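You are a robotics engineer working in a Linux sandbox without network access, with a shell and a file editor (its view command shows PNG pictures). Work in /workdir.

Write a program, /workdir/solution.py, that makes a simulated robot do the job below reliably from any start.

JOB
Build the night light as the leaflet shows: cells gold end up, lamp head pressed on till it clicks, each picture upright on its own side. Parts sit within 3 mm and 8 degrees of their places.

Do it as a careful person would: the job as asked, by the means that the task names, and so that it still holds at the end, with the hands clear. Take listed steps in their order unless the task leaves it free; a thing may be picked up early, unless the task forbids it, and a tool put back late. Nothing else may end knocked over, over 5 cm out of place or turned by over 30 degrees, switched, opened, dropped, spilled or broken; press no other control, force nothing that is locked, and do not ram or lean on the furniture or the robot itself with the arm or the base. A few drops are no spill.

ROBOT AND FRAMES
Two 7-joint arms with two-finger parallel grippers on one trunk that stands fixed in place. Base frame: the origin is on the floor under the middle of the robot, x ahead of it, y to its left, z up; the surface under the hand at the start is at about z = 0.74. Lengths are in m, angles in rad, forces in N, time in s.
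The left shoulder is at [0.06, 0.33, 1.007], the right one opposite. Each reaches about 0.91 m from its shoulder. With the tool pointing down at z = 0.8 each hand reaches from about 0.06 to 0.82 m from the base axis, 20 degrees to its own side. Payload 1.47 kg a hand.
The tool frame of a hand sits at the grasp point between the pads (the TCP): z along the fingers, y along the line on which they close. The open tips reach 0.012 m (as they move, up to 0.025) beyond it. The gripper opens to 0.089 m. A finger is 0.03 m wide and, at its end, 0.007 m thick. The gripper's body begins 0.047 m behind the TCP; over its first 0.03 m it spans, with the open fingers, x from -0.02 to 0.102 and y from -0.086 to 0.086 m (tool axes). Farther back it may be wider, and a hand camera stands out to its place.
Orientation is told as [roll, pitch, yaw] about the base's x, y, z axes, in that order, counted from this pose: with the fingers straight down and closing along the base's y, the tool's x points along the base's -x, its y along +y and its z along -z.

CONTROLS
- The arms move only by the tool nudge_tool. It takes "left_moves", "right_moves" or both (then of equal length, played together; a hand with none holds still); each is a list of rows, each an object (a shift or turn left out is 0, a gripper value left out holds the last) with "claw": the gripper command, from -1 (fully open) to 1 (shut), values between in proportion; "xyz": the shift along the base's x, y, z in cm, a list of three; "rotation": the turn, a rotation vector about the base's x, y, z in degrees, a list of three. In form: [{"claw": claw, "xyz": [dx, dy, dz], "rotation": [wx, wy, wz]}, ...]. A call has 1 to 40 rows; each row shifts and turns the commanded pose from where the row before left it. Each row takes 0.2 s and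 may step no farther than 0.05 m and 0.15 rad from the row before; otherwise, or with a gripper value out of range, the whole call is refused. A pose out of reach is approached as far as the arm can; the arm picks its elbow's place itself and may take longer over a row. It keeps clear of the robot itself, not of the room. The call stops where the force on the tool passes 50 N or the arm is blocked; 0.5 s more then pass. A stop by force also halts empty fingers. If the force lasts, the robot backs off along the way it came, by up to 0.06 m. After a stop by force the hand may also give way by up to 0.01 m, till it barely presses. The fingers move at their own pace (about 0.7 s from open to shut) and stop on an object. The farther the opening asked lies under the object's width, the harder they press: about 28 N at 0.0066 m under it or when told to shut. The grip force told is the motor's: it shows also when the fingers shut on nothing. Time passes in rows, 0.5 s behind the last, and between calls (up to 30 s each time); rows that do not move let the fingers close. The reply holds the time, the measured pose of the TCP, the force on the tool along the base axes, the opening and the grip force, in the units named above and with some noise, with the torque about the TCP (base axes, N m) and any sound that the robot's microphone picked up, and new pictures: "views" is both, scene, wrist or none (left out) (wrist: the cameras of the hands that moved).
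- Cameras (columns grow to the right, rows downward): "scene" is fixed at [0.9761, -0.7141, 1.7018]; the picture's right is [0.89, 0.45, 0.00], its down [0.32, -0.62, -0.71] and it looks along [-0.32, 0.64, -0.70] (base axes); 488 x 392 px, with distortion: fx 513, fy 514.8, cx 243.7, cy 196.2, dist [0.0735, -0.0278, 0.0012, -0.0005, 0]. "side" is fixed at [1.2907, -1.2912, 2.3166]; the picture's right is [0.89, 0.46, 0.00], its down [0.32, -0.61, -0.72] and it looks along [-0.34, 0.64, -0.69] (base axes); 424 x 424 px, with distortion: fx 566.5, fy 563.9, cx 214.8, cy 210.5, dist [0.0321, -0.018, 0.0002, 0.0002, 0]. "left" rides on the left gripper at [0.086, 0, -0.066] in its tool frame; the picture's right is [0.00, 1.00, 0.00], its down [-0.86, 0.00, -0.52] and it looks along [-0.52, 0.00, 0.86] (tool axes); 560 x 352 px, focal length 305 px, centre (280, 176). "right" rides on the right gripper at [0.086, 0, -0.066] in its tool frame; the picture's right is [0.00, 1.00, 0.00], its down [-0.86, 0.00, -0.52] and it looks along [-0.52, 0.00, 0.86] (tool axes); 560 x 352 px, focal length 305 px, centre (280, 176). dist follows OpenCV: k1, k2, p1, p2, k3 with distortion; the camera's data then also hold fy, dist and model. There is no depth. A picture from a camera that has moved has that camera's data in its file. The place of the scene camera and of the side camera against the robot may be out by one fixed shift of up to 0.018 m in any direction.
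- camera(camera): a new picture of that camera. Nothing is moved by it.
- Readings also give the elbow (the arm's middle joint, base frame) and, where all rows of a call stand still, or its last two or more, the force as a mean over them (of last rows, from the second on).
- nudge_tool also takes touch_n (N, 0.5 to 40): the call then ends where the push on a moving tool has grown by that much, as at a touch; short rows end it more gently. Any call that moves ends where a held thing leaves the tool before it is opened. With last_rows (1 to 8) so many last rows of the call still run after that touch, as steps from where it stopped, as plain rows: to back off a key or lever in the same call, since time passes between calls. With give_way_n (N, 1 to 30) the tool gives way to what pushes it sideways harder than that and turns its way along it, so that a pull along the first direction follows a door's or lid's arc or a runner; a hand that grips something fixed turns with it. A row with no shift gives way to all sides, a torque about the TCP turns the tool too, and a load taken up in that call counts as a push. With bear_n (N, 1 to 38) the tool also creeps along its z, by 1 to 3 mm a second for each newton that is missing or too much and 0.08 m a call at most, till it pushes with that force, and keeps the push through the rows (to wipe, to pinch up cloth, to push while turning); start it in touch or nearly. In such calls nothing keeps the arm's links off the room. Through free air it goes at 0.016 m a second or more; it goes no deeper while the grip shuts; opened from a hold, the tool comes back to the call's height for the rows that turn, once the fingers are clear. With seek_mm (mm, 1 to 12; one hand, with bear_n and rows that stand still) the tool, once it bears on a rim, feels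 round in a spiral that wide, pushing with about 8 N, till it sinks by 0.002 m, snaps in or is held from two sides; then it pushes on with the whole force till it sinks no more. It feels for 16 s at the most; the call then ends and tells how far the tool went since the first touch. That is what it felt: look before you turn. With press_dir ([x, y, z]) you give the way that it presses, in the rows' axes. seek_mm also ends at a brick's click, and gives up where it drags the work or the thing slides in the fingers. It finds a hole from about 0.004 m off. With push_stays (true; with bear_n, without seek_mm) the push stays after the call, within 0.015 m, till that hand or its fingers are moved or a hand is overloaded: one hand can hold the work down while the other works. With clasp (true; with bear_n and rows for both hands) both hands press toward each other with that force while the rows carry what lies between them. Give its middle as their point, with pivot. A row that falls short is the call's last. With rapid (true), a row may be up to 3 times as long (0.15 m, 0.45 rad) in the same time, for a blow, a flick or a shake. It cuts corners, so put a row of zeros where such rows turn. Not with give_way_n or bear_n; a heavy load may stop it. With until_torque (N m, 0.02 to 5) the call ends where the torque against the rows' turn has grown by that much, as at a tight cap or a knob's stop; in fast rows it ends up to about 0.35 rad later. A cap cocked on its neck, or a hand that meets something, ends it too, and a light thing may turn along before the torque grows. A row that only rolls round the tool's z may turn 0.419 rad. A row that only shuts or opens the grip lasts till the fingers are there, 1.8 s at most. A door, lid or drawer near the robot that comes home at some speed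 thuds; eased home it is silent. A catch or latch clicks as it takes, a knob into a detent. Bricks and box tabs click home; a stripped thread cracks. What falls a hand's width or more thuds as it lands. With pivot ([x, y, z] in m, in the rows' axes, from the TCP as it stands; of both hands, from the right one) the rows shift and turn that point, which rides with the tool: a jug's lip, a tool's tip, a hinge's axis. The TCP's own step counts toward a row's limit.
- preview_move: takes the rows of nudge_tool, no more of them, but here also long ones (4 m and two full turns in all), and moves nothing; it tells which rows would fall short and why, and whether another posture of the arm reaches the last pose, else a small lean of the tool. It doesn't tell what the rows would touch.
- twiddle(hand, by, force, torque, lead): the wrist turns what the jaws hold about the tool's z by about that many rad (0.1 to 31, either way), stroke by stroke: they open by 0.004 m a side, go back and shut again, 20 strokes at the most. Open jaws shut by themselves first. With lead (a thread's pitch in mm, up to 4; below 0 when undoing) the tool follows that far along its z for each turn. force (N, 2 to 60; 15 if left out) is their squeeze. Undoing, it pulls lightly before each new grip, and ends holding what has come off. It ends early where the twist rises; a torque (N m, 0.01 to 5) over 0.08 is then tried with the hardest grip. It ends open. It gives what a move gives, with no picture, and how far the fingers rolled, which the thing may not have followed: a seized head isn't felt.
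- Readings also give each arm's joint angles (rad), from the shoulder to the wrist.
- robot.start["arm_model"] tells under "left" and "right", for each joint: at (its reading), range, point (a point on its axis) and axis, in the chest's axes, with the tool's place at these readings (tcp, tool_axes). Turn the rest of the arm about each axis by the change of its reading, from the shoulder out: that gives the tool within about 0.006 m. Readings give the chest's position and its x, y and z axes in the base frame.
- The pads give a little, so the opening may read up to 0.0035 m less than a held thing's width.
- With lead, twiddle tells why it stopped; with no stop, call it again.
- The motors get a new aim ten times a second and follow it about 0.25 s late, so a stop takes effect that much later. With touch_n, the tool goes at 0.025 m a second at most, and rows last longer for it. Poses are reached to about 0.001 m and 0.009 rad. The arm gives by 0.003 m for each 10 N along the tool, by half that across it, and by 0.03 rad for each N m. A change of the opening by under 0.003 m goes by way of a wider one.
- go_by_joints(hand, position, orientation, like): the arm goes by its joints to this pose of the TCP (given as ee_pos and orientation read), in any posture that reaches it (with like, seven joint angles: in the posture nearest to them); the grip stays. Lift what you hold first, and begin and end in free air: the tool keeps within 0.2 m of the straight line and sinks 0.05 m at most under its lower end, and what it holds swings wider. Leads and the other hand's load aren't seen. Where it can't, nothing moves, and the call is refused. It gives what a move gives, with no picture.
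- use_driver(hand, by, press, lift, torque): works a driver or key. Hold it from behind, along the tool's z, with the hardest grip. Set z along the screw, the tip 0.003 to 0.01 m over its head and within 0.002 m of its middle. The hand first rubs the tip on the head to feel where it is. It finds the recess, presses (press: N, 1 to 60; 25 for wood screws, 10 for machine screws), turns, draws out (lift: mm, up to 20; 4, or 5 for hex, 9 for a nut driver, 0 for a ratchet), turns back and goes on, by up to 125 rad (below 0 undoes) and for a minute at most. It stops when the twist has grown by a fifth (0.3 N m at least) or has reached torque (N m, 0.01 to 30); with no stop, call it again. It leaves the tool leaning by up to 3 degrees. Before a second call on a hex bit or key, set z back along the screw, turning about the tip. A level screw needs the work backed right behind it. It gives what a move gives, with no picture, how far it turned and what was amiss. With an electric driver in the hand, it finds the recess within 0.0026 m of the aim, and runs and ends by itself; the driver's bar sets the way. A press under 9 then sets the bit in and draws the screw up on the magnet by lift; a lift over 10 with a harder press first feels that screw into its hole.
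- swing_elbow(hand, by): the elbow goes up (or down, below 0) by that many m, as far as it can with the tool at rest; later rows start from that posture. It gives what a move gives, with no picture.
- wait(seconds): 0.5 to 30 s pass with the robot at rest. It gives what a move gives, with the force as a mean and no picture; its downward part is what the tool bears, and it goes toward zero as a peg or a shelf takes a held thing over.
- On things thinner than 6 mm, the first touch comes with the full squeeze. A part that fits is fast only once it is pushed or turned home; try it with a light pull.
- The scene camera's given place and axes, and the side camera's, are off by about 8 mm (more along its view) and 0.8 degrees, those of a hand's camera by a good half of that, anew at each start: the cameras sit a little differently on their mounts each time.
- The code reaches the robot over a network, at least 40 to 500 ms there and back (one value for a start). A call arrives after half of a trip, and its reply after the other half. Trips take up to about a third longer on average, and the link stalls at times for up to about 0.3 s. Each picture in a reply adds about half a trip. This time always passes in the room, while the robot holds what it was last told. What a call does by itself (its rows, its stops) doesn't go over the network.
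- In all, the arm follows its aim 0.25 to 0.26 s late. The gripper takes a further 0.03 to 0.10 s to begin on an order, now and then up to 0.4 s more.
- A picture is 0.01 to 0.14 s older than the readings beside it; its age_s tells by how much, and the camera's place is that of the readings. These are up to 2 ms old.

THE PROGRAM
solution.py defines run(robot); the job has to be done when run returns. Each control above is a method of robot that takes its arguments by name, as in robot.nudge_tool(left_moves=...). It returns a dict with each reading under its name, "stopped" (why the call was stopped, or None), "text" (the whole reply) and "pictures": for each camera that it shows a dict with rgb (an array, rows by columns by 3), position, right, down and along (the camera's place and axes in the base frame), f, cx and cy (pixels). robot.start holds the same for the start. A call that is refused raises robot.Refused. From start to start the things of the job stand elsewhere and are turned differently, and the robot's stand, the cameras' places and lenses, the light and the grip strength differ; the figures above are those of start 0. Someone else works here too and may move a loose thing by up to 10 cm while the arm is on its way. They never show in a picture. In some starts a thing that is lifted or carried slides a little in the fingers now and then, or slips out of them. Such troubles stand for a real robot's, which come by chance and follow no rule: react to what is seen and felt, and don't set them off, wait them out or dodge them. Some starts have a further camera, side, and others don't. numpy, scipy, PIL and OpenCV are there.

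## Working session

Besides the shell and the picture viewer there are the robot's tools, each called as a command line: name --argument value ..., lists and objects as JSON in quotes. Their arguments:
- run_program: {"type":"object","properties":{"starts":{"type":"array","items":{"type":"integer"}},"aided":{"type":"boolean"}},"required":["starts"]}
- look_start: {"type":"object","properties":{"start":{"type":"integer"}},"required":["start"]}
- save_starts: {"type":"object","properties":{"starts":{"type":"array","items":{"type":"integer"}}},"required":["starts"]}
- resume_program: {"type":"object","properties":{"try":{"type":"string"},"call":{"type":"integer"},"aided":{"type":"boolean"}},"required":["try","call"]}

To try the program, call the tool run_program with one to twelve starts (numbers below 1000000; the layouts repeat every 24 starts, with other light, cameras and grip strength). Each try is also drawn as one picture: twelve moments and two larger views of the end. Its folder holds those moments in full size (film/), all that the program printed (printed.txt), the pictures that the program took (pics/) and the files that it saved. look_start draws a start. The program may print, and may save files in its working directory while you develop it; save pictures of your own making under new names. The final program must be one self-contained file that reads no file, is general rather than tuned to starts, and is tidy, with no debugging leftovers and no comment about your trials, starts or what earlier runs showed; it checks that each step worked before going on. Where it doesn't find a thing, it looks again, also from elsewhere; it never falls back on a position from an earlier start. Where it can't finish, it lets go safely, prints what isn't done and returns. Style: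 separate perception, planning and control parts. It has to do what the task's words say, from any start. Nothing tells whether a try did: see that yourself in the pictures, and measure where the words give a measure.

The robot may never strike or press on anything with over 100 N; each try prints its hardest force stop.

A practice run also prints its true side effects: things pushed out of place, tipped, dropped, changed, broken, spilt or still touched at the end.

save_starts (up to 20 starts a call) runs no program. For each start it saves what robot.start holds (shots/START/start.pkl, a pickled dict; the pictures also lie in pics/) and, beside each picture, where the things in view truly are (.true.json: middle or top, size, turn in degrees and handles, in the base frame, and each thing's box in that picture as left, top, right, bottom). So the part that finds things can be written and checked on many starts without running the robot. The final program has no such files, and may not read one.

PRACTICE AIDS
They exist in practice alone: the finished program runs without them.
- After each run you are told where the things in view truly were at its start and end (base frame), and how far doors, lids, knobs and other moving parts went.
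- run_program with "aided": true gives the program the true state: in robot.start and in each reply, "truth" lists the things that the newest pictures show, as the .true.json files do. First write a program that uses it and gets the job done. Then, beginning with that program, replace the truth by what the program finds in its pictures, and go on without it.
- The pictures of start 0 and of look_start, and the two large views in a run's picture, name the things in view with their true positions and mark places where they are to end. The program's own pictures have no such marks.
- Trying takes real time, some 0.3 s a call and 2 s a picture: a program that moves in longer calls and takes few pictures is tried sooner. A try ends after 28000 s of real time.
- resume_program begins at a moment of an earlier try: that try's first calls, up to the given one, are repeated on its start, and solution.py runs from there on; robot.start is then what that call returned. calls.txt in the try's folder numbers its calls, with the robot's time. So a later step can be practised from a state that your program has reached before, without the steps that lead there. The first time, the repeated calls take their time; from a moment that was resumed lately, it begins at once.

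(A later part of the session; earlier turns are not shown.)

```bash
cd /workdir && cat src/a_head.py src/b_kit.py
```

```text
"""Builds the night light kit as its leaflet shows.

The file has five parts: geometry, the kit's shapes, perception (finding the
parts in the hand cameras' pictures), planning (arm, grasp and path) and
control (moves, grips and the steps of the job).
"""
import functools
import itertools

import cv2
import numpy as np
from scipy.spatial.transform import Rotation

MM = 0.001
HANDS = ("left", "right")
X, Y, Z = np.eye(3)


# ----------------------------------------------------------------------------
# Geometry: poses are 4 x 4 matrices
# ----------------------------------------------------------------------------

def pose(position=(0, 0, 0), rotation=None):
    T = np.eye(4)
    T[:3, 3] = position
    if rotation is not None:
        T[:3, :3] = rotation
    return T


def turn(vector):
    return cv2.Rodrigues(np.asarray(vector, float))[0]


def turn_vector(R):
    return Rotation.from_matrix(R).as_rotvec()


def upright(x, y, z, yaw=0.0):
    return pose((x, y, z), turn(Z * yaw))


def about(point, vector):
    """The turn about an axis through that point."""
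    R = turn(vector)
    return pose(point - R @ point, R)


def inverse(T):
    return pose(-T[:3, :3].T @ T[:3, 3], T[:3, :3].T)


def apply(T, points):
    return np.asarray(points) @ T[:3, :3].T + T[:3, 3]


def shifted(T, shift):
    T = T.copy()
    T[..., :3, 3] += shift
    return T


def yaw_of(T):
    return np.arctan2(T[1, 0] - T[0, 1], T[0, 0] + T[1, 1])


def lean_of(T):
    return np.arccos(np.clip(T[2, 2], -1, 1))


def wrap(angle, period=2 * np.pi):
    return (angle + period / 2) % period - period / 2


def unit(v):
    return v / np.maximum(np.linalg.norm(v, axis=-1, keepdims=True), 1e-12)


def norm(v):
    return np.linalg.norm(v, axis=-1)


# ----------------------------------------------------------------------------
# The kit: shapes (in mm, origin at the foot) and the places of its parts
# ----------------------------------------------------------------------------

TABLE = 0.74                # each hand's height error against it is measured
CORNERS = ((-1, -1), (1, -1), (1, 1), (-1, 1))
NO_SOLIDS = np.zeros(0, [("frame", float, (4, 4)), ("half", float, 3), ("round", bool)])


class Shape:
    """Solids that hide and obstruct, edges to fit, and coloured spots to search for."""

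    def __init__(self, period=2 * np.pi):
        self.period = period    # turn about z after which it looks the same; 0 if round
        self.solids, self.hulls, self.spots = NO_SOLIDS, [], []
        self.points, self.tangents = np.zeros((0, 3)), np.zeros((0, 3))

    def box(self, xs, ys, zs, slope=0.0, is_round=False):
        low, high = np.array([xs, ys, zs], float).T * MM
        frame = pose(rotation=turn(X * slope)) @ pose((low + high) / 2)
        self.solids = np.append(self.solids, np.array((frame, np.abs(high - low) / 2, is_round), NO_SOLIDS.dtype))

    def cylinder(self, radius, zs):
        self.box((-radius, radius), (-radius, radius), zs, is_round=True)

    def edge(self, points, tangents):
        self.points = np.vstack([self.points, np.asarray(points) * MM])
        self.tangents = np.vstack([self.tangents, unit(tangents)])

    def line(self, a, b, spacing=3.0):
        a, b = np.array(a, float), np.array(b, float)
        count = max(2, int(round(norm(b - a) / spacing)))
        self.edge(a + np.outer((np.arange(count) + 0.5) / count, b - a), np.tile(b - a, (count, 1)))

    def rectangle(self, x, y, half_x, half_y, z, trim, spacing=3.0):
        for side in (-1, 1):
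            self.line((x - half_x + trim, y + side * half_y, z), (x + half_x - trim, y + side * half_y, z), spacing)
            self.line((x + side * half_x, y - half_y + trim, z), (x + side * half_x, y + half_y - trim, z), spacing)

    def circle(self, x, y, radius, z, count):
        points = ring(radius, z, count)
        self.edge(points + (x, y, 0), np.cross(Z, points))

    def outline(self, points):
        """A convex piece that is known by its outline."""
        self.hulls.append(np.asarray(points, float) * MM)

    def turned(self, profile):
        self.outline(np.vstack([ring(radius, z, 48) for radius, z in profile]))

    def spot(self, colour, points):
        self.spots.append((colour, np.asarray(points, float).reshape(-1, 3) * MM))

    def at(self, T):
        return placed(self.solids, T)

    def surface(self):
        points = []
        for frame, half, is_round in self.solids:
            spacing = 4 * MM if half.max() < 0.1 else 12 * MM
            cloud = grid(*[np.linspace(-1, 1, int(2 * h / spacing) + 2) for h in half])
            cloud = cloud[np.abs(cloud).max(1) == 1]
            if is_round:
                cloud[:, :2] = unit(cloud[:, :2]) * np.abs(cloud[:, :2]).max(1, keepdims=True)
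            points.append(apply(frame, cloud * half))
        return np.vstack(points)


def placed(solids, T):
    solids = solids.copy()
    solids["frame"] = T @ solids["frame"]
    return solids


def ring(radius, z, count):
    angles = np.arange(count) * 2 * np.pi / count
    return np.c_[radius * np.cos(angles), radius * np.sin(angles), np.full(count, float(z))]


def grid(xs, ys, zs):
    return np.array(list(itertools.product(xs, ys, zs)), float)


def border(half_x, half_y, z, count=4):
    along = np.linspace(-1, 1, count)
    return np.unique(np.vstack([grid(along, (-1, 1), [1]), grid((-1, 1), along, [1])]), axis=0) * (half_x, half_y, z)


def base_shape():
    s = Shape(np.pi / 2)
    s.box((-61, 61), (-61, 61), (0, 20))
    s.cylinder(23, (20, 30))
    s.cylinder(18.5, (30, 38))
    s.rectangle(0, 0, 61, 61, 20, 8, 4)
    for a, b in CORNERS:
        s.rectangle(47 * a, 47 * b, 5.8, 5.8, 20, 1.5, 2)
    for a in (-1, 1):
        s.circle(8.6 * a, 0, 7.5, 38, 20)
    s.spot("walnut", np.vstack([grid((-30, 0, 30), (-53, 53), [20]), grid((-53, 53), (-30, 0, 30), [20]),
                                border(35, 35, 20, 3)]))
    s.spot("black", ring(11, 38, 8))
    s.spot("table", border(75, 75, 8))
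    return s


def tray_shape():
    s = Shape()
    s.box((-60, 60), (-80, 80), (0, 18))
    s.rectangle(0, 0, 60, 80, 18, 10, 4)
    s.spot("beech", np.vstack([border(52, 72, 18, 5), grid([0], (-55, -28, 0, 28, 55), [18])]))
    s.spot("table", border(74, 94, 8))
    return s


def rack_shape():
    s = Shape(np.pi)
    s.box((-55, 55), (-80, 80), (0, 30))
    s.rectangle(0, 0, 55, 80, 30, 10, 4)
    s.spot("beech", border(48, 73, 30, 5))
    s.spot("table", border(70, 95, 10))
    return s


def cell_shape():
    s = Shape(0)
    s.cylinder(7, (0, 48.5))
    s.turned([(6.5, 0), (7, 0.7), (7, 47.8), (6.6, 48.5)])
    s.spot("gold", ring(4.8, 48.5, 6))
    return s


def post_shape():
    """Origin at the shoulder over the tenon; the grooves face +x and +y."""
    s = Shape()
    s.box((-9, 9), (-9, 9), (0, 110))
    s.box((-5, 5), (-5, 5), (-13, 0))
    s.cylinder(3.5, (110, 119))
    s.outline(grid((-8.9, 8.9), (-8.9, 8.9), (0, 110)))
    s.turned([(3.6, 111), (3.6, 117), (2.2, 119)])
    s.rectangle(0, 0, 8.9, 8.9, 110, 1, 2)
    s.spot("walnut", border(6.3, 6.3, 110, 2))
    s.spot("beech", (0, 0, 119))
    return s


def panel_shape(colour):
    s = Shape(np.pi)
    s.box((-42, 42), (-1.5, 1.5), (0, 109))
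    s.outline(grid((-42, 42), (-1.5, 1.5), (0, 109)))
    s.spot(colour, grid((-30, -15, 0, 15, 30), [0], (101, 106)))
    return s


def lamp_shape():
    s = Shape(0)
    s.cylinder(23, (0, 63))
    s.turned([(22.9, 0), (22.9, 50.4), (20, 58.1), (14, 62)])
    s.spot("milk", np.vstack([ring(13, 58, 8), [(0, 0, 60)], ring(10, 35, 4)]))
    s.spot("table", ring(38, 35, 12))
    return s


def frame_shape():
    s = Shape(np.pi / 2)
    for side in (-1, 1):
        s.box((-61, 61), (30 * side, 61 * side), (0, 11))
        s.box((30 * side, 61 * side), (-30, 30), (0, 11))
    s.rectangle(0, 0, 61, 61, 11, 8, 4)
    s.rectangle(0, 0, 30, 30, 11, 3, 3)
    for a, b in CORNERS:
        s.circle(47 * a, 47 * b, 4, 11, 10)
    s.spot("walnut", np.vstack([grid((-30, 0, 30), (-53, -38, 38, 53), [11]),
                                grid((-53, -38, 38, 53), (-30, 0, 30), [11])]))
    s.spot("table", np.vstack([border(18, 18, 5, 3), border(73, 73, 5, 3)]))
    return s


def roof_shape():
    s = Shape(np.pi / 2)
    s.box((-42, 42), (-42, 42), (10, 14))
    s.box((-29, 29), (-29, 29), (0, 20))
    s.box((-17, 17), (-17, 17), (20, 28))
    s.cylinder(8.7, (28, 47))
    s.outline(np.vstack([grid((-42, 42), (-42, 42), (10.4, 13.1)), grid((-10, 10), (-10, 10), [30])]))
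    s.turned([(8.7, 30.3), (8.7, 45), (7.2, 46.5)])
    s.spot("red", np.vstack([border(36, 36, 16), border(25, 25, 22, 3)]))
    s.spot("gold", ring(2.5, 46, 3))
    s.spot("table", border(52, 52, 6))
    return s


def leaflet_shape():
    """Origin at the middle of its front edge."""
    s, slope = Shape(), np.radians(60)
    sheet = turn(X * slope).T
    s.box((-212, 212), (0, 307), (-12, 0), slope=slope)
    s.box((-212, 212), (120, 200), (0, 180))
    for a, b in (((-210, 0), (210, 0)), ((-210, 0), (-210, 305)), ((210, 0), (210, 305)), ((-210, 305), (210, 305))):
        s.line((*a, 0) @ sheet, (*b, 0) @ sheet, 12)
    for side in (-1, 1):
        s.line((102 + 34 * side, 20, 0) @ sheet, (102 + 34 * side, 80, 0) @ sheet, 5)
        s.line((72, 50 + 34 * side, 0) @ sheet, (132, 50 + 34 * side, 0) @ sheet, 5)
    s.spot("print", np.vstack([grid((84, 120), (32, 50, 68), [0]), grid((-120, -103, -86), (45, 70), [0]),
                               grid((-175, -152, -130), [218], [0])]) @ sheet)
    s.spot("paper", np.vstack([grid((-185, -155, -50, 0, 50, 155, 185), (25, 70), [0]),
                               grid((-105, 0, 105), (130, 230), [0])]) @ sheet)
    return s


def seat(x, y, z, quarters=0):
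    return upright(x * MM, y * MM, z * MM, quarters * np.pi / 2)


PANEL_COLOURS = {"star": "yellow", "cloud": "green", "moon": "blue", "cat": "pink"}

# Where the holders keep the parts.
TRAY_CELLS = [seat(x, -55, 6) for x in (-30, 30)]
TRAY_POSTS = [seat(-30, 0, 19), seat(30, 0, 19), seat(-30, 55, 19, -1), seat(30, 55, 19, 1)]
RACK_SLOTS = [seat(0, y, 6) for y in (-60, -20, 20, 60)]

# Where the leaflet puts them on the base, whose red tab points to -y.
BASE_TAB = grid((-6, 0, 6), [-63.3], [13]) * MM
CELL_PLACES = [seat(x, 0, 20) for x in (-8.6, 8.6)]
LAMP_PLACE = seat(0, 0, 30)
POST_PLACES = [seat(47 * a, 47 * b, 20, k) for k, (a, b) in enumerate(CORNERS)]
PANEL_PLACES = {"star": seat(-47, 0, 20, 3), "cloud": seat(0, 47, 20, 2),
                "moon": seat(47, 0, 20, 1), "cat": seat(0, -47, 20, 0)}
FRAME_PLACE = seat(0, 0, 130)
ROOF_PLACE = seat(0, 0, 131)


class Thing:
    """A body in the room. With a parent it rides on that, at the pose local."""

    def __init__(self, name, shape, local=None, parent=None):
        self.name, self.shape = name, shape
        self.parent, self.children = None, []
        self.attach(parent, local)

    def attach(self, parent, local):
        if self.parent:
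            self.parent.children.remove(self)
        self.parent, self.local = parent, local
        if parent:
            parent.children.append(self)

    @property
    def pose(self):
        if self.parent is None:
            return self.local
        return None if self.parent.pose is None else self.parent.pose @ self.local

    @pose.setter
    def pose(self, T):
        self.local = T if self.parent is None else inverse(self.parent.pose) @ T

    @property
    def root(self):
        return self.parent.root if self.parent else self

    def family(self):
        """Itself and all that rides on it, each with its pose relative to it."""
        members = [(self, np.eye(4))]
        for child in self.children:
            members += [(thing, child.local @ T) for thing, T in child.family()]
        return members

    def solids(self):
        return self.shape.at(self.pose)


def solids_of(things):
    return np.concatenate([NO_SOLIDS] + [thing.solids() for thing in things], dtype=NO_SOLIDS.dtype)


class Kit:
    """All things of the job. A pose of None means not found yet."""

    def __init__(self):
        self.base = Thing("base", base_shape())
        self.tray = Thing("post holder", tray_shape())
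        self.rack = Thing("panel holder", rack_shape())
        self.lamp = Thing("lamp head", lamp_shape())
        self.frame = Thing("top frame", frame_shape())
        self.roof = Thing("roof", roof_shape())
        self.leaflet = Thing("leaflet", leaflet_shape())
        self.cells = [Thing("cell", cell_shape(), T, self.tray) for T in TRAY_CELLS]
        self.posts = [Thing("post", post_shape(), T, self.tray) for T in TRAY_POSTS]
        self.panels = {name: Thing(name + " panel", panel_shape("picture"), T, self.rack)
                       for name, T in zip(PANEL_COLOURS, RACK_SLOTS)}
        self.loose = [self.base, self.tray, self.rack, self.frame, self.roof, self.lamp, self.leaflet]
        self.things = self.loose + self.cells + self.posts + list(self.panels.values())

    def known(self):
        return [thing for thing in self.things if thing.pose is not None]


def finger_reach(gap):
    """How far the fingertips stand out beyond the TCP at this opening."""
    return np.interp(gap, (0, 0.02, 0.044, 0.067, 0.089), (0.025, 0.0248, 0.023, 0.0187, 0.012))


@functools.cache
def finger_shape(gap, opening=None):
    """The fingers in the tool frame; with an opening, the room that they take from gap up to that."""
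    s, tip, inner, outer = Shape(), finger_reach(gap) / MM, gap / 2 / MM, (opening or gap) / 2 / MM
    for side in (-1, 1):
        s.box((-15.5, 15.5), (side * inner, side * (outer + 6.5)), (tip - 48, tip))
        s.box((-11, 11), (side * inner, side * (outer + 13)), (tip - 38, tip - 12))
        s.box((-14, 14), (side * inner, side * (outer + 21)), (tip - 56, tip - 37))
    return s


@functools.cache
def hand_shape(gap):
    """The hand without its fingers, in the tool frame."""
    s, link = Shape(), 52 + 34 * gap / 0.089
    s.box((-20, 29), (-50, 50), (-80, -44))
    s.box((-31, 35), (-50, 50), (-147, -80))
    s.cylinder(42, (-290, -147))
    s.box((-8, 8), (-link, link), (-86, -32))
    s.box((69, 111), (-14, 14), (-98, -58))
    s.box((35, 80), (-6, 6), (-124, -88))
    s.box((-58, -31), (-26, 26), (-119, -76))
    return s
```

```bash
cd /workdir && cat src/c_see.py
```

```text
# ----------------------------------------------------------------------------
# Perception
# ----------------------------------------------------------------------------

CAMERA_MOUNT = pose((0.0863, 0, -0.066), np.array([[0, 1, 0], [-0.8557, 0, -0.5174], [-0.5174, 0, 0.8557]]).T)

# Mean and spread of log(G), log(R/G) and log(B/G), each against the table's.
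COLOURS = {
    "table": [((-0.12, 0.005, -0.008), (0.26, 0.025, 0.025))],
    "paper": [((-0.08, 0.07, -0.07), (0.2, 0.035, 0.03))],
    "milk": [((0.25, 0.1, -0.1), (0.2, 0.04, 0.04))],
    "walnut": [((-0.8, 0.34, -0.235), (0.24, 0.06, 0.06))],
    "beech": [((-0.27, 0.26, -0.295), (0.27, 0.04, 0.05))],
    "black": [((-1.6, 0.08, -0.01), (0.65, 0.09, 0.07))],
    "red": [((-0.95, 0.82, -0.12), (0.3, 0.15, 0.08)), ((-0.35, 0.48, -0.02), (0.3, 0.14, 0.06))],
    "print": [((-1.35, 0.65, -0.17), (0.35, 0.25, 0.1))],
    "gold": [((-0.15, 0.28, -0.8), (0.42, 0.07, 0.22))],
    "yellow": [((-0.05, 0.19, -0.6), (0.35, 0.04, 0.1))],
    "green": [((-0.25, -0.25, -0.21), (0.4, 0.06, 0.05))],
    "blue": [((-0.65, -0.17, 0.38), (0.35, 0.08, 0.08))],
    "pink": [((-0.17, 0.32, -0.01), (0.35, 0.06, 0.06))],
}
COLOURS["picture"] = [model for colour in PANEL_COLOURS.values() for model in COLOURS[colour]]


class Camera:
    """What is learnt about a hand camera: how it sits on its mount, and how its arm's readings are off."""

    def __init__(self):
        self.error = np.zeros(9)    # shift and turn on the mount, shift in the room
        self.calibrated = False

    @property
    def offset(self):
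        return self.error[6:]


class View:
    """One picture of a hand camera."""

    def __init__(self, picture, camera, gap):
        axes = np.c_[picture["right"], picture["down"], picture["along"]]
        self.stated = pose(picture["position"], Rotation.from_matrix(axes).as_matrix())
        self.camera, self.finger_shape = camera, finger_shape(gap)
        self.focal = picture["f"]
        self.centre = np.array([picture["cx"], picture["cy"]]) - 0.5
        self.image = cv2.GaussianBlur(picture["rgb"].astype(np.float32), (0, 0), 0.6)
        self.size = np.array(self.image.shape[1::-1])
        self.tints, self.level = self.against_table()
        self.cache = {}

    def against_table(self):
        """Colours as logarithms relative to the table, which is the commonest pale grey."""
        log = np.log(cv2.GaussianBlur(self.image, (0, 0), 0.8) + 4)
        tints = np.dstack([log[..., 1], log[..., 0] - log[..., 1], log[..., 2] - log[..., 1]])
        few = tints[::3, ::3].reshape(-1, 3)
        pale = few[(np.abs(few[:, 1]) < 0.17) & (np.abs(few[:, 2]) < 0.17)]
        if len(pale) < 100:
            pale = few
        pale = pale[pale[:, 0] > np.percentile(pale[:, 0], 90) - 0.55]
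        grey = np.median(pale, axis=0)
        for _ in range(4):
            cooler = pale[:, 1] - pale[:, 2] < grey[1] - grey[2] + 0.03
            grey = np.median(pale[cooler], axis=0)
        return tints - grey.astype(np.float32), float(np.exp(grey[0]))

    @property
    def pose(self):
        error = self.camera.error
        return shifted(self.stated @ pose(error[:3], turn(error[3:6])), error[6:])

    @property
    def tool(self):
        return shifted(self.stated @ inverse(CAMERA_MOUNT), self.camera.offset)

    def project(self, points):
        local = apply(inverse(self.pose), points)
        return local[..., :2] / np.maximum(local[..., 2:], 0.01) * self.focal + self.centre

    def inside(self, pixels, margin=3):
        return np.all((pixels > margin) & (pixels < self.size - 1 - margin), axis=-1)

    def fingers(self):
        return self.finger_shape.at(self.tool)

    def likeness(self, colour):
        """For each pixel, from 0 to 1, how well it suits the colour."""
        if colour not in self.cache:
            distance = np.min([(((self.tints - np.float32(mean)) / np.float32(spread)) ** 2).sum(-1)
                               for mean, spread in COLOURS[colour]], axis=0)
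            self.cache[colour] = 1 / (1 + (distance / 8) ** 2)
        return self.cache[colour]

    def slopes(self, blur):
        """The structure tensor of the colour image, with gradients relative to the table's brightness."""
        if blur not in self.cache:
            image = cv2.GaussianBlur(self.image, (0, 0), blur) * (max(blur, 1.0) / self.level)
            gx, gy = (cv2.Sobel(image, cv2.CV_32F, *order, scale=1 / 8) for order in ((1, 0), (0, 1)))
            self.cache[blur] = np.dstack([(gx * gx).sum(-1), (gx * gy).sum(-1), (gy * gy).sum(-1)])
        return self.cache[blur]


def lookup(image, pixels, method=cv2.INTER_LINEAR):
    flat = np.float32(pixels).reshape(-1, 2)
    padded = np.resize(flat, (-(-max(len(flat), 1) // 1024), 1024, 2))
    values = cv2.remap(image, padded, None, method)
    return values.reshape(-1, *image.shape[2:])[:len(flat)].reshape(*pixels.shape[:-1], *image.shape[2:])


def hidden(points, eye, solids, grow):
    """Which points a solid, grown by that much, hides from the eye."""
    if not len(points) or not len(solids):
        return np.zeros(len(points), bool)
    middle = points.mean(0)
    sight, away = middle - eye, solids["frame"][:, :3, 3] - eye
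    aside = norm(away - np.outer(np.clip(away @ sight / (sight @ sight), 0, 1), sight))
    solids = solids[aside < norm(solids["half"]) + norm(points - middle).max() + 2 * abs(grow)]
    R, centre, size = solids["frame"][:, :3, :3], solids["frame"][:, None, :3, 3], solids["half"][:, None] + grow
    start, ray = (points - centre) @ R, (eye - points) @ R
    ray[np.abs(ray) < 1e-9] = 1e-9
    first, second = (-size - start) / ray, (size - start) / ray
    enter, leave = np.minimum(first, second).max(-1), np.maximum(first, second).min(-1)
    start, ray, is_round = start[..., :2], ray[..., :2], solids["round"][:, None]
    a, b = (ray ** 2).sum(-1), (start * ray).sum(-1)
    root = np.sqrt(np.maximum(b * b - a * ((start ** 2).sum(-1) - size[..., 0] ** 2), 0))
    enter = np.where(is_round, np.maximum(enter, (-b - root) / a), enter)
    leave = np.where(is_round, np.minimum(leave, (-b + root) / a), leave)
    return ((leave > np.maximum(enter, 0)) & (enter < 1)).any(0)


def outline_samples(view, corners):
    """Points and directions along the outline of a convex piece as the view sees it."""
    pixels = view.project(corners)
    order = cv2.convexHull(np.float32(pixels), returnPoints=False)[:, 0]
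    order = np.r_[order, order[0]]
    way = np.r_[0, np.cumsum(norm(np.diff(pixels[order], axis=0)))]
    count = int(np.clip(way[-1] / 4, 10, 200))
    at = (np.arange(count) + 0.5) * way[-1] / count
    side = np.searchsorted(way, at) - 1
    a, b = corners[order[side]], corners[order[side + 1]]
    share = (at - way[side]) / (way[side + 1] - way[side])
    near, far = (np.maximum(apply(inverse(view.pose), p)[:, 2], 0.01) for p in (a, b))
    share = share * near / (share * near + (1 - share) * far)
    return a + share[:, None] * (b - a), unit(b - a)


class Eyes:
    """Finds and measures the kit's things in views."""

    def __init__(self, kit):
        self.kit = kit

    # What should be visible

    def in_sight(self, view, thing, points, own=True):
        """Which of the thing's points are in the picture and not hidden."""
        eye = view.pose[:3, 3]
        seen = view.inside(view.project(points))
        others = solids_of(other for other in self.kit.known() if other is not thing)
        ahead = points + unit(eye - points) * 2 * MM
        for solids, grow, start in ((view.fingers(), 1.5 * MM, points), (others, 0.4 * MM, ahead),
                                    (thing.solids() if own else NO_SOLIDS, -0.4 * MM, points)):
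            seen[seen] = ~hidden(start[seen], eye, solids, grow)
        return seen

    def edges(self, view, thing, family=True):
        """Visible edge points of a thing and the edges' normals in the picture."""
        points, tangents = [np.zeros((0, 3))], [np.zeros((0, 3))]
        for member in [m for m, _ in thing.family()] if family else [thing]:
            T, shape = member.pose, member.shape
            groups = [(apply(T, shape.points), shape.tangents @ T[:3, :3].T, True)]
            groups += [(*outline_samples(view, apply(T, hull)), False) for hull in shape.hulls]
            for p, t, own in groups:
                seen = self.in_sight(view, member, p, own)
                points.append(p[seen])
                tangents.append(t[seen])
        points, tangents = np.vstack(points), np.vstack(tangents)
        along = unit(view.project(points + tangents * 1e-4) - view.project(points))
        return points, np.c_[along[:, 1], -along[:, 0]]

    # What the pictures show there

    @staticmethod
    def measure(view, points, normals, reach):
        """For each edge point, how many pixels along its normal the picture's edge lies, and how strong that is."""
        steps = np.arange(-np.ceil(reach) - 1, np.ceil(reach) + 1.01, 0.5)
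        line = view.project(points)[:, None] + normals[:, None] * steps[:, None]
        along = np.c_[-normals[:, 1], normals[:, 0]][:, None]
        profile = sum(lookup(view.image, line + k * along, cv2.INTER_CUBIC) for k in (-1, 0, 1)) / 3
        slope = norm(profile[:, 2:] - profile[:, :-2]) / view.level
        before, here, after = slope[:, :-2], slope[:, 1:-1], slope[:, 2:]
        steps = steps[2:-2]
        merit = np.where((here >= before) & (here > after), np.sqrt(here) * np.exp(-0.5 * (steps / reach) ** 2), 0)
        pick = np.arange(len(points)), merit.argmax(1)
        fine = 0.25 * (before[pick] - after[pick]) / np.minimum(before[pick] - 2 * here[pick] + after[pick], -1e-6)
        return steps[pick[1]] + np.clip(fine, -0.3, 0.3), np.where(merit[pick] > 0, here[pick], 0)

    def support(self, views, thing, family=True):
        """The share of the visible edge that the pictures confirm, and the number of points."""
        good = count = 0
        for view in views:
            points, normals = self.edges(view, thing, family)
            shift, strength = self.measure(view, points, normals, 2)
            slack = 1.1 if view.camera.calibrated else 2.5
            good += np.sum((np.abs(shift) < slack) * np.clip(strength / 0.05 - 0.4, 0, 1))
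            count += len(points)
        return good / max(count, 1), count

    def colour_match(self, views, thing, colour=None):
        """How well the thing's own spots have their colour (or the one given); None if they are out of sight."""
        values = []
        for view in views:
            for own_colour, points in thing.shape.spots:
                if own_colour != "table":
                    points = apply(thing.pose, points)
                    points = points[self.in_sight(view, thing, points, own=False)]
                    values += list(lookup(view.likeness(colour or own_colour), view.project(points)))
        return float(np.mean(values)) if len(values) >= 3 else None

    # Fitting

    def scan(self, views, thing, frame, spans, blur, family=True):
        """Moves the thing to the best of a grid of shifts and turns, given in that frame."""
        trials = np.array(list(itertools.product(*spans)), float)
        turns = Rotation.from_rotvec(trials[:, 3:]).as_matrix().astype(np.float32)
        score = np.zeros(len(trials))
        for view in views:
            points, normals = self.edges(view, thing, family)
            thin = slice(None, None, len(points) // 250 + 1)
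            local, (nx, ny) = np.float32(apply(inverse(frame), points[thin])), np.float32(normals[thin].T)
            moved = local @ turns.transpose(0, 2, 1) + np.float32(trials[:, None, :3])
            xx, xy, yy = np.moveaxis(lookup(view.slopes(blur), view.project(apply(frame, moved))), -1, 0)
            across = np.maximum(xx * nx * nx + 2 * xy * nx * ny + yy * ny * ny, 0)
            slope = np.sqrt(across) * across / (xx + yy + 1e-9)
            score += (slope / (slope + 0.04)).sum(1) * (len(points) / max(len(local), 1))
        best = trials[np.argmax(score - 1e-3 * norm(trials))]
        thing.pose = frame @ pose(best[:3], turn(best[3:])) @ inverse(frame) @ thing.pose

    def fit(self, views, priors, cameras=None, reaches=(3, 2, 1.5, 1.5), family=True):
        """Least-squares fit of things' poses (and cameras' errors) to the edges in the views.

        priors: for each thing its likeliest pose, a frame, and six spreads of shift and turn in that frame.
        cameras: for each camera to be calibrated its nine spreads.
        """
        cameras = cameras or {}
        spread = np.maximum(np.concatenate([p[2] for p in priors.values()] + list(cameras.values())), 1e-7)
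        first = dict(zip(cameras, range(6 * len(priors), len(spread), 9)))
        for reach in reaches:
            state = []
            for thing, (likeliest, frame, _) in priors.items():
                D = inverse(frame) @ thing.pose @ inverse(likeliest) @ frame
                state += [D[:3, 3], turn_vector(D[:3, :3])]
            state = np.concatenate(state + [camera.error for camera in cameras])
            rows, shifts, trust = [], [], []
            for view, (k, (thing, (_, frame, _))) in itertools.product(views, enumerate(priors.items())):
                points, normals = self.edges(view, thing, family)
                shift, strength = self.measure(view, points, normals, reach)
                eye = view.pose
                local = apply(inverse(eye), points)
                pull = np.c_[normals, -(normals * local[:, :2]).sum(1) / local[:, 2]] * view.focal / local[:, 2:]
                room = pull @ eye[:3, :3].T
                own = room @ frame[:3, :3]
                row = np.zeros((len(points), len(spread)))
                row[:, 6 * k:6 * k + 6] = np.c_[own, np.cross(apply(inverse(frame), points) - state[6 * k:6 * k + 3], own)]
                if view.camera in first:
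                    row[:, first[view.camera]:first[view.camera] + 9] = -np.c_[pull, np.cross(local, pull), room]
                rows.append(row * spread)
                shifts.append(shift)
                trust.append(np.clip(strength / 0.08 - 0.25, 0, 1))
            rows, shifts, trust = np.vstack(rows), np.concatenate(shifts), np.concatenate(trust)
            step = np.zeros(len(spread))
            for width in (0.5, 0.3, 0.22, 0.22):
                weight = trust / (1 + ((shifts - rows @ step) / (width * reach)) ** 2) / 0.8 ** 2
                step = np.linalg.solve(rows.T @ (rows * weight[:, None]) + np.eye(len(step)),
                                       rows.T @ (weight * shifts) - state / spread)
            state = state + step * spread
            for k, (thing, (likeliest, frame, _)) in enumerate(priors.items()):
                change = state[6 * k:6 * k + 6]
                thing.pose = frame @ pose(change[:3], turn(change[3:])) @ inverse(frame) @ likeliest
            for camera, k in first.items():
                camera.error = state[k:k + 9]

    @staticmethod
    def on_table(thing):
        """The prior of a thing that stands on the table."""
        return thing.pose, thing.pose, np.array([0.01, 0.01, 0, 0, 0, 0.1 if thing.shape.period else 0])

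    def locate(self, views, thing, within=6 * MM, turned=0.09):
        """Measures a thing on the table whose place is roughly known."""
        for shift, angle, blur in ((within, turned, 1.6), (within / 3, turned / 3, 0.8)):
            shifts = np.linspace(-shift, shift, 9)
            angles = np.linspace(-angle, angle, 7) if thing.shape.period else [0]
            self.scan(views, thing, thing.pose, [shifts, shifts, [0], [0], [0], angles], blur)
        self.fit(views, {thing: self.on_table(thing)})

    def confidence(self, views, thing):
        """From 0 to 1, how surely the views show the thing where it is thought to be; None if they can't tell."""
        edge, count = self.support(views, thing)
        matches = [self.colour_match(views, member) for member, _ in thing.family()]
        riders = [match for match in matches[1:] if match is not None]
        matches = [match for match in [matches[0], np.mean(riders) if riders else None] if match is not None]
        return None if count < 20 or not matches else float(np.sqrt(edge * np.mean(matches)))

    # Searching

    def candidates(self, views, thing, centre, radius, count=4):
        """Upright poses near centre at which the colours suit the thing, best first."""
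        cell, pad = 4 * MM, 66 if thing is self.kit.leaflet else 34
        size = 2 * int(radius / cell) + 1
        steps = (np.arange(size + 2 * pad) - pad - size // 2) * cell
        ground = np.dstack(np.meshgrid(centre[0] + steps, centre[1] + steps, indexing="ij") + (np.zeros((len(steps),) * 2),))
        spots = {}
        for member, T in thing.family():
            for colour, points in member.shape.spots:
                spots.setdefault(colour, []).extend(apply(T, points))
        layers = {}

        def layer(colour, height):
            if (colour, height) not in layers:
                total, weight = 0.15, 0.5
                for view in views:
                    pixels = view.project(ground + Z * (TABLE + height * 2 * cell))
                    clear = lookup(self.clear_of_fingers(view), pixels)
                    total, weight = total + clear * lookup(view.likeness(colour), pixels), weight + clear
                layers[colour, height] = total / weight
            return layers[colour, height]

        yaws = np.arange(0, max(thing.shape.period, 0.01), np.radians(7.5))
        scores = np.ones((len(yaws), size, size), np.float32)
        shares = {colour: np.sqrt(len(points)) for colour, points in spots.items()}
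        for k, yaw in enumerate(yaws):
            for colour, points in spots.items():
                cells = np.round(apply(upright(0, 0, 0, yaw), points) / (cell, cell, 2 * cell)).astype(int)
                mean = sum(layer(colour, h)[pad + i:pad + i + size, pad + j:pad + j + size] for i, j, h in cells) / len(cells)
                scores[k] *= mean ** (shares[colour] / sum(shares.values()))
        found = []
        for _ in range(count):
            k, i, j = np.unravel_index(np.argmax(scores), scores.shape)
            found.append(upright(*ground[pad + i, pad + j, :2], TABLE, yaws[k]))
            alike = np.abs(wrap(yaws - yaws[k], max(thing.shape.period, 0.01))) < 0.3
            scores[alike, max(i - 3, 0):i + 4, max(j - 3, 0):j + 4] = 0
        return found

    @staticmethod
    def clear_of_fingers(view):
        if "clear" not in view.cache:
            mask = np.ones(view.size[::-1], np.float32)
            for frame, half, _ in view.fingers():
                corners = view.project(apply(frame, grid(*[(-1, 1)] * 3) * (half + 2 * MM)))
                cv2.fillConvexPoly(mask, cv2.convexHull(np.int32(np.clip(corners, -2000, 2000))), 0)
            view.cache["clear"] = mask
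        return view.cache["clear"]

    def search(self, views, thing, centre, radius):
        """Looks for a thing on the table. Leaves it at the best pose and returns the confidence in that."""
        results = []
        for candidate in self.candidates(views, thing, centre, radius):
            thing.pose = candidate
            self.locate(views, thing, within=9 * MM, turned=0.12)
            results.append((self.confidence(views, thing) or 0.0, thing.pose))
            if results[-1][0] > 0.8:
                break
        confidence, thing.pose = max(results, key=lambda result: result[0])
        return confidence
```

```bash
cd /workdir && cat src/d_arm.py src/e_plan.py src/f_hand.py
```

```text
# ----------------------------------------------------------------------------
# Planning: what the arms can reach
# ----------------------------------------------------------------------------

FINGERS_DOWN = np.diag([-1.0, 1.0, -1.0])


def tool_rotation(heading, tilt=0.0, roll=0.0):
    """The camera faces along heading; a tilt above 0 raises it over the fingers."""
    return Rotation.from_euler("xyz", [roll, tilt, heading]).as_matrix() @ FINGERS_DOWN


def tool_angles(T):
    """Roll, tilt and heading of a tool pose."""
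    return Rotation.from_matrix(T[:3, :3] @ FINGERS_DOWN).as_euler("xyz")


def straight(A, B, stride=0.04, twist=0.12):
    """Poses on the straight way from A to B, without A."""
    shift, angle = (B - A)[:3, 3], turn_vector(B[:3, :3] @ A[:3, :3].T)
    count = int(max(norm(shift) / stride, norm(angle) / twist)) + 1
    return [pose(A[:3, 3] + share * shift, turn(share * angle) @ A[:3, :3]) for share in np.arange(1, count + 1) / count]


class Arm:
    """Kinematics of one arm. Postures have the elbow straight up; methods take one pose or a stack of them."""

    def __init__(self, start, hand):
        model = start["arm_model"][hand]
        chest = pose(start["chest position"], np.array(start["chest axes"]).T)
        undo, self.points, self.axes = chest, [], []
        for angle, point, axis in zip(model["at"], model["point"], unit(np.array(model["axis"]))):
            self.points.append(apply(undo, point))
            self.axes.append(undo[:3, :3] @ axis)
            undo = undo @ about(point, -angle * axis)
        self.home = undo @ pose(model["tcp"], np.array(model["tool_axes"]).T)
        self.shoulder, elbow, wrist = self.points[1::2]
        self.upper, self.fore, self.flange = elbow - self.shoulder, wrist - elbow, self.home[:3, 3] - wrist
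        self.sense = np.sign(self.axes[0][2])
        self.limits = np.array(model["range"]).T

    def azimuth(self, point):
        return np.arctan2(point[1] - self.shoulder[1], point[0] - self.shoulder[0])

    def tool_at(self, joints):
        turns = [about(point, angle * axis) for point, axis, angle in zip(self.points, self.axes, joints)]
        return functools.reduce(np.matmul, turns) @ self.home

    def posture(self, T):
        """The joint angles for a tool pose, and the reach that is left."""
        a, b = norm(self.upper), norm(self.fore)
        axis = T[..., :3, 2]
        flange = T[..., :3, 3] - self.flange[2] * axis - self.shoulder
        forearm = unit(flange)
        for _ in range(6):
            wrist = flange + self.flange[0] * unit(forearm - (forearm * axis).sum(-1, keepdims=True) * axis)
            span = np.clip(norm(wrist), abs(a - b) + 0.01, a + b - 1e-4)
            drop = np.arctan2(norm(wrist[..., :2]), wrist[..., 2])
            lean = drop - np.arccos((a * a + span * span - b * b) / (2 * a * span)) - np.arctan2(*self.upper[::2])
            pitch = drop + np.arccos((b * b + span * span - a * a) / (2 * b * span)) - np.arctan2(*self.fore[::2])
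            out = unit(wrist * [1, 1, 0])
            forearm = out * np.sin(pitch)[..., None] + Z * np.cos(pitch)[..., None]
        side = np.cross(Z, out)
        W = np.stack([np.cross(side, forearm), side, forearm], -2) @ T[..., :3, :3] * [-1, -1, 1]
        joints = [self.sense * np.arctan2(out[..., 1], out[..., 0]), lean, 0 * lean, pitch - lean,
                  self.sense * np.arctan2(W[..., 1, 2], W[..., 0, 2]), np.arccos(np.clip(W[..., 2, 2], -1, 1)),
                  self.sense * np.arctan2(W[..., 2, 1], -W[..., 2, 0])]
        return np.stack(joints, -1), a + b - norm(wrist)

    def strain(self, T):
        """About 0 for an easy pose, more near a limit, infinite out of reach."""
        q, spare = self.posture(T)
        inside = np.all((q > self.limits[0] + 0.14) & (q < self.limits[1] - 0.14), -1)
        possible = inside & (spare > 5 * MM) & (np.abs(q[..., 4]) < 1.7) & (q[..., 5] > 0.25)
        excess = [1 - spare / 0.03, np.abs(q[..., 6]) - 2.3, 2.5 * (0.55 - q[..., 5]), 2 * (q[..., 3] - 2.6)]
        return np.where(possible, sum(np.maximum(e, 0) ** 2 for e in excess) + 0.02 * np.abs(q[..., 6]), np.inf)

# ----------------------------------------------------------------------------
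# Planning: grasps and paths
# ----------------------------------------------------------------------------

class Obstacles:
    """The surfaces of the things in the way, as points."""

    def __init__(self, things):
        points = np.vstack([np.zeros((0, 3))] + [apply(thing.pose, thing.shape.surface) for thing in things])
        self.points = points[np.argsort(points[:, 2])]

    def clearance(self, solids, enough=25 * MM, table=True):
        """The least distance from the solids to anything, below 0 if they cut into it."""
        least = enough
        for frame, half, is_round in solids:
            centre, R = frame[:3, 3], frame[:3, :3]
            extent = np.abs(R) @ half
            if table:
                least = min(least, centre[2] - extent[2] - TABLE)
            extent += max(least, 0)
            near = self.points[np.searchsorted(self.points[:, 2], centre[2] - extent[2]):] - centre
            near = near[(np.abs(near[:, 0]) < extent[0]) & (np.abs(near[:, 1]) < extent[1])] @ R
            if len(near):
                out = np.c_[norm(near[:, :2]) - half[0], np.abs(near[:, 2]) - half[2]] if is_round else np.abs(near) - half
                least = min(least, np.min(norm(np.maximum(out, 0)) + np.minimum(out.max(1), 0)))
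        return least


class Grasp:
    """A way to hold a part: the tool's pose on it, the width held, and the opening to come and go with."""

    def __init__(self, point, depth, width, play, heading=0, tilt=0, offset=0, cost=0.0, short=0):
        self.short = short * MM
        self.width, self.opening = width * MM, min(width + 2 * play, 89) * MM
        R = tool_rotation(np.radians(heading), np.radians(tilt))
        self.local = pose(np.array(point) * MM - R @ (offset * MM, 0, finger_reach(self.width) - depth * MM), R)
        self.cost = cost + (tilt / 35) ** 2 + abs(offset) / 40


TILTS = (0, -12, 12, 24, 35, 45, 55)


def grasps_for(kind):
    if kind == "cell":
        return [Grasp((0, 0, 38), 10, 14, 6, 0, tilt, offset) for tilt in TILTS for offset in (0, -7, 7)]
    if kind == "lamp":
        return [Grasp((0, 0, 39), 12, 46, 8, 0, tilt) for tilt in TILTS]
    if kind == "post":
        return [Grasp((0, 0, 95), 15, 18, 6, heading, tilt) for tilt in TILTS for heading in (0, 90, 180, 270)]
    if kind == "panel":
        return ([Grasp((x, 0, 96), 13, 3, 7, 0, tilt, cost=x / 40) for tilt in TILTS for x in (0, 14)]
                + [Grasp((0, 0, 102), 7, 84, 3, 90, tilt, cost=0.6, short=28 + tilt / 5) for tilt in (0, 12, 24, 32, 40)])
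    if kind == "frame":
        return [Grasp((0, 45.5, 6), 4, 31, 7, heading) for heading in (0, 180)]
    return [Grasp((0, 0, 39.5), 7, 17.4, 7, heading, tilt) for tilt in TILTS for heading in (0, 22.5, 45, 67.5)]


def symmetries(shape):
    """The turns about z that leave a shape looking the same."""
    return np.array([upright(0, 0, 0, yaw) for yaw in np.arange(0, 6.28, shape.period or np.pi / 12)])


def crowding(obstacles, grasp, tool):
    """The cost of how near the hand comes to other things at a tool pose; infinite if it is too near."""
    fingers = obstacles.clearance(finger_shape(grasp.width, grasp.opening).at(tool), 5 * MM, table=False)
    body = obstacles.clearance(hand_shape(grasp.opening).at(tool), 18 * MM) if fingers > 1.2 * MM else 0
    return (1 - fingers / (5 * MM)) ** 2 + (1 - body / (18 * MM)) ** 2 if body > 5 * MM else np.inf


def best_stance(arm, obstacles, grasp, poses, lift, affordable):
    """Of the poses that a part may have, the best for grasping it and going straight up: its cost and index."""
    tools = poses @ grasp.local
    strains = arm.strain(tools) + arm.strain(shifted(tools, Z * lift))
    best = np.inf, None
    for k in np.argsort(strains):
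        if strains[k] >= min(best[0], affordable):
            break
        cost = strains[k] + crowding(obstacles, grasp, tools[k])
        if cost < best[0]:
            best = cost, k
    return best


def route(arm, obstacles, body, A, B, joints):
    """A way from A to B that keeps the body (solids in the tool frame) clear, or None.

    It goes straight up to a first pose, by the joints to a second, and straight down; those two are returned.
    """

    def room(T):
        return obstacles.clearance(placed(body, T))

    def raised(T, height):
        if height < T[2, 3] + 5 * MM:
            return T
        inward = unit((arm.shoulder - T[:3, 3]) * [1, 1, 0])
        options = np.array([shifted(T, Z * (height - T[2, 3]) + inward * step) for step in np.arange(0, 0.3, 0.01)])
        return options[np.argmax(arm.strain(options) < max(arm.strain(T), 0.8))]

    def is_free(T, widening):
        return room(T) >= min([22 * MM] + [gap + widening * norm((T - end)[:3, 3]) for gap, end in ends]) - 2 * MM

    ends = [(room(T), T) for T in (A, B)]
    for height in np.arange(min(A[2, 3], B[2, 3]), 1.25, 0.02):
        first, second = raised(A, height), raised(B, height)
        start, end = joints + wrap(arm.posture(first)[0] - arm.posture(A)[0]), arm.posture(second)[0]
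        count = int(np.abs(end - start) @ (35, 35, 35, 25, 15, 15, 6)) + 2
        if (all(T is origin or np.isfinite(arm.strain(T)) for T, origin in ((first, A), (second, B)))
                and all(is_free(arm.tool_at(q), 0.15) for q in np.linspace(start, end, count)[1:-1])
                and all(is_free(T, 0) for T in straight(A, first, 0.02) + straight(B, second, 0.02))):
            return first, second
    return None

# ----------------------------------------------------------------------------
# Control: one arm with its gripper and camera
# ----------------------------------------------------------------------------

FULL_OPENING = 89 * MM
STILL = {"xyz": [0.0, 0.0, 0.0]}


class Setback(Exception):
    """A step did not go as planned."""


class Hand:
    def __init__(self, robot, name):
        self.robot, self.name = robot, name
        self.arm, self.camera = Arm(robot.start, name), Camera()
        self.mount = Thing(name + " hand", Shape())    # what the hand holds rides on this
        self.bias = np.zeros(3)                        # from the readings to the camera's stated place
        self.note(robot.start)

    def note(self, reply):
        self.reply = reply
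        if self.name in (reply.get("pictures") or {}):
            self.view = View(reply["pictures"][self.name], self.camera, self.gap)
            self.bias += (self.view.tool - self.tool)[:3, 3]
        self.mount.pose = self.tool

    def read(self, key):
        return np.array(self.reply[f"{self.name}_{key}"], float)

    @property
    def tool(self):
        roll, tilt, heading = self.read("orientation")
        return pose(self.read("ee_pos") + self.bias + self.camera.offset, tool_rotation(heading, tilt, roll))

    @property
    def gap(self):
        return round(float(self.read("finger_gap")), 4)

    @property
    def force(self):
        return self.read("mean force" if f"{self.name}_mean force" in self.reply else "ft_force")

    @property
    def held(self):
        return self.mount.children[0] if self.mount.children else None

    def body(self):
        """The solids of the hand and what it holds, in the tool frame."""
        solids = [finger_shape(self.gap).solids, hand_shape(self.gap).solids]
        return np.concatenate(solids + [thing.shape.at(thing.local) for thing in self.mount.children])

    def send(self, rows, **options):
        """Plays rows and returns why they were stopped, if they were."""
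        for first in range(0, len(rows), 40):
            self.note(self.robot.nudge_tool(**{self.name + "_moves": rows[first:first + 40]}, **options))
            if self.reply["stopped"]:
                return self.reply["stopped"]
        return None

    def move(self, target):
        """Goes straight to a tool pose."""
        poses = [self.tool] + straight(self.tool, target)
        rows = [{"xyz": ((B - A)[:3, 3] * 100).tolist(),
                 "rotation": np.degrees(turn_vector(B[:3, :3] @ A[:3, :3].T)).tolist()} for A, B in zip(poses, poses[1:])]
        self.send(rows)
        self.check_arrival(target)

    def swing(self, target):
        """Goes to a tool pose by the joints, which also sets the elbow up again."""
        try:
            self.note(self.robot.go_by_joints(
                hand=self.name, position=(target[:3, 3] - self.bias - self.camera.offset).tolist(),
                orientation=tool_angles(target).tolist(), like=self.arm.posture(target)[0].tolist()))
        except self.robot.Refused as refusal:
            raise Setback(f"the {self.name} arm's move was refused: {refusal}")
        self.check_arrival(target)

    def check_arrival(self, target):
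        if self.reply["stopped"] or norm((self.tool - target)[:3, 3]) > 10 * MM:
            raise Setback(f"the {self.name} arm fell short: {self.reply['stopped'] or 'out of reach'}")

    def slide(self, shift, stride, **options):
        """Goes straight, in rows of that length."""
        count = int(norm(shift) / stride) + 1
        return self.send([{"xyz": (shift * 100 / count).tolist()}] * count, **options)

    def trim(self, target, point, within=0.7 * MM):
        """Corrects the tool's pose until that point of its frame is close to where it should be."""
        for gain in (1.0, 0.7, 0.6, 0.5):
            error = apply(target, point) - apply(self.tool, point)
            twist = turn_vector(target[:3, :3] @ self.tool[:3, :3].T)
            if norm(error * [1, 1, 0.4]) < within and norm(twist) < 0.012:
                return
            R = turn(twist * gain * (norm(twist) > 0.006)) @ self.tool[:3, :3]
            self.move(pose(apply(self.tool, point) + gain * error - R @ point, R))

    def look(self):
        self.send([STILL], views="wrist")
        return self.view

    def set_opening(self, opening):
        if abs(self.gap - opening) > 1.5 * MM:
            self.send([{"claw": claw_for(opening)}])


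def claw_for(opening):
    return float(np.clip(1 - 2 * opening / FULL_OPENING, -1, 1))
```

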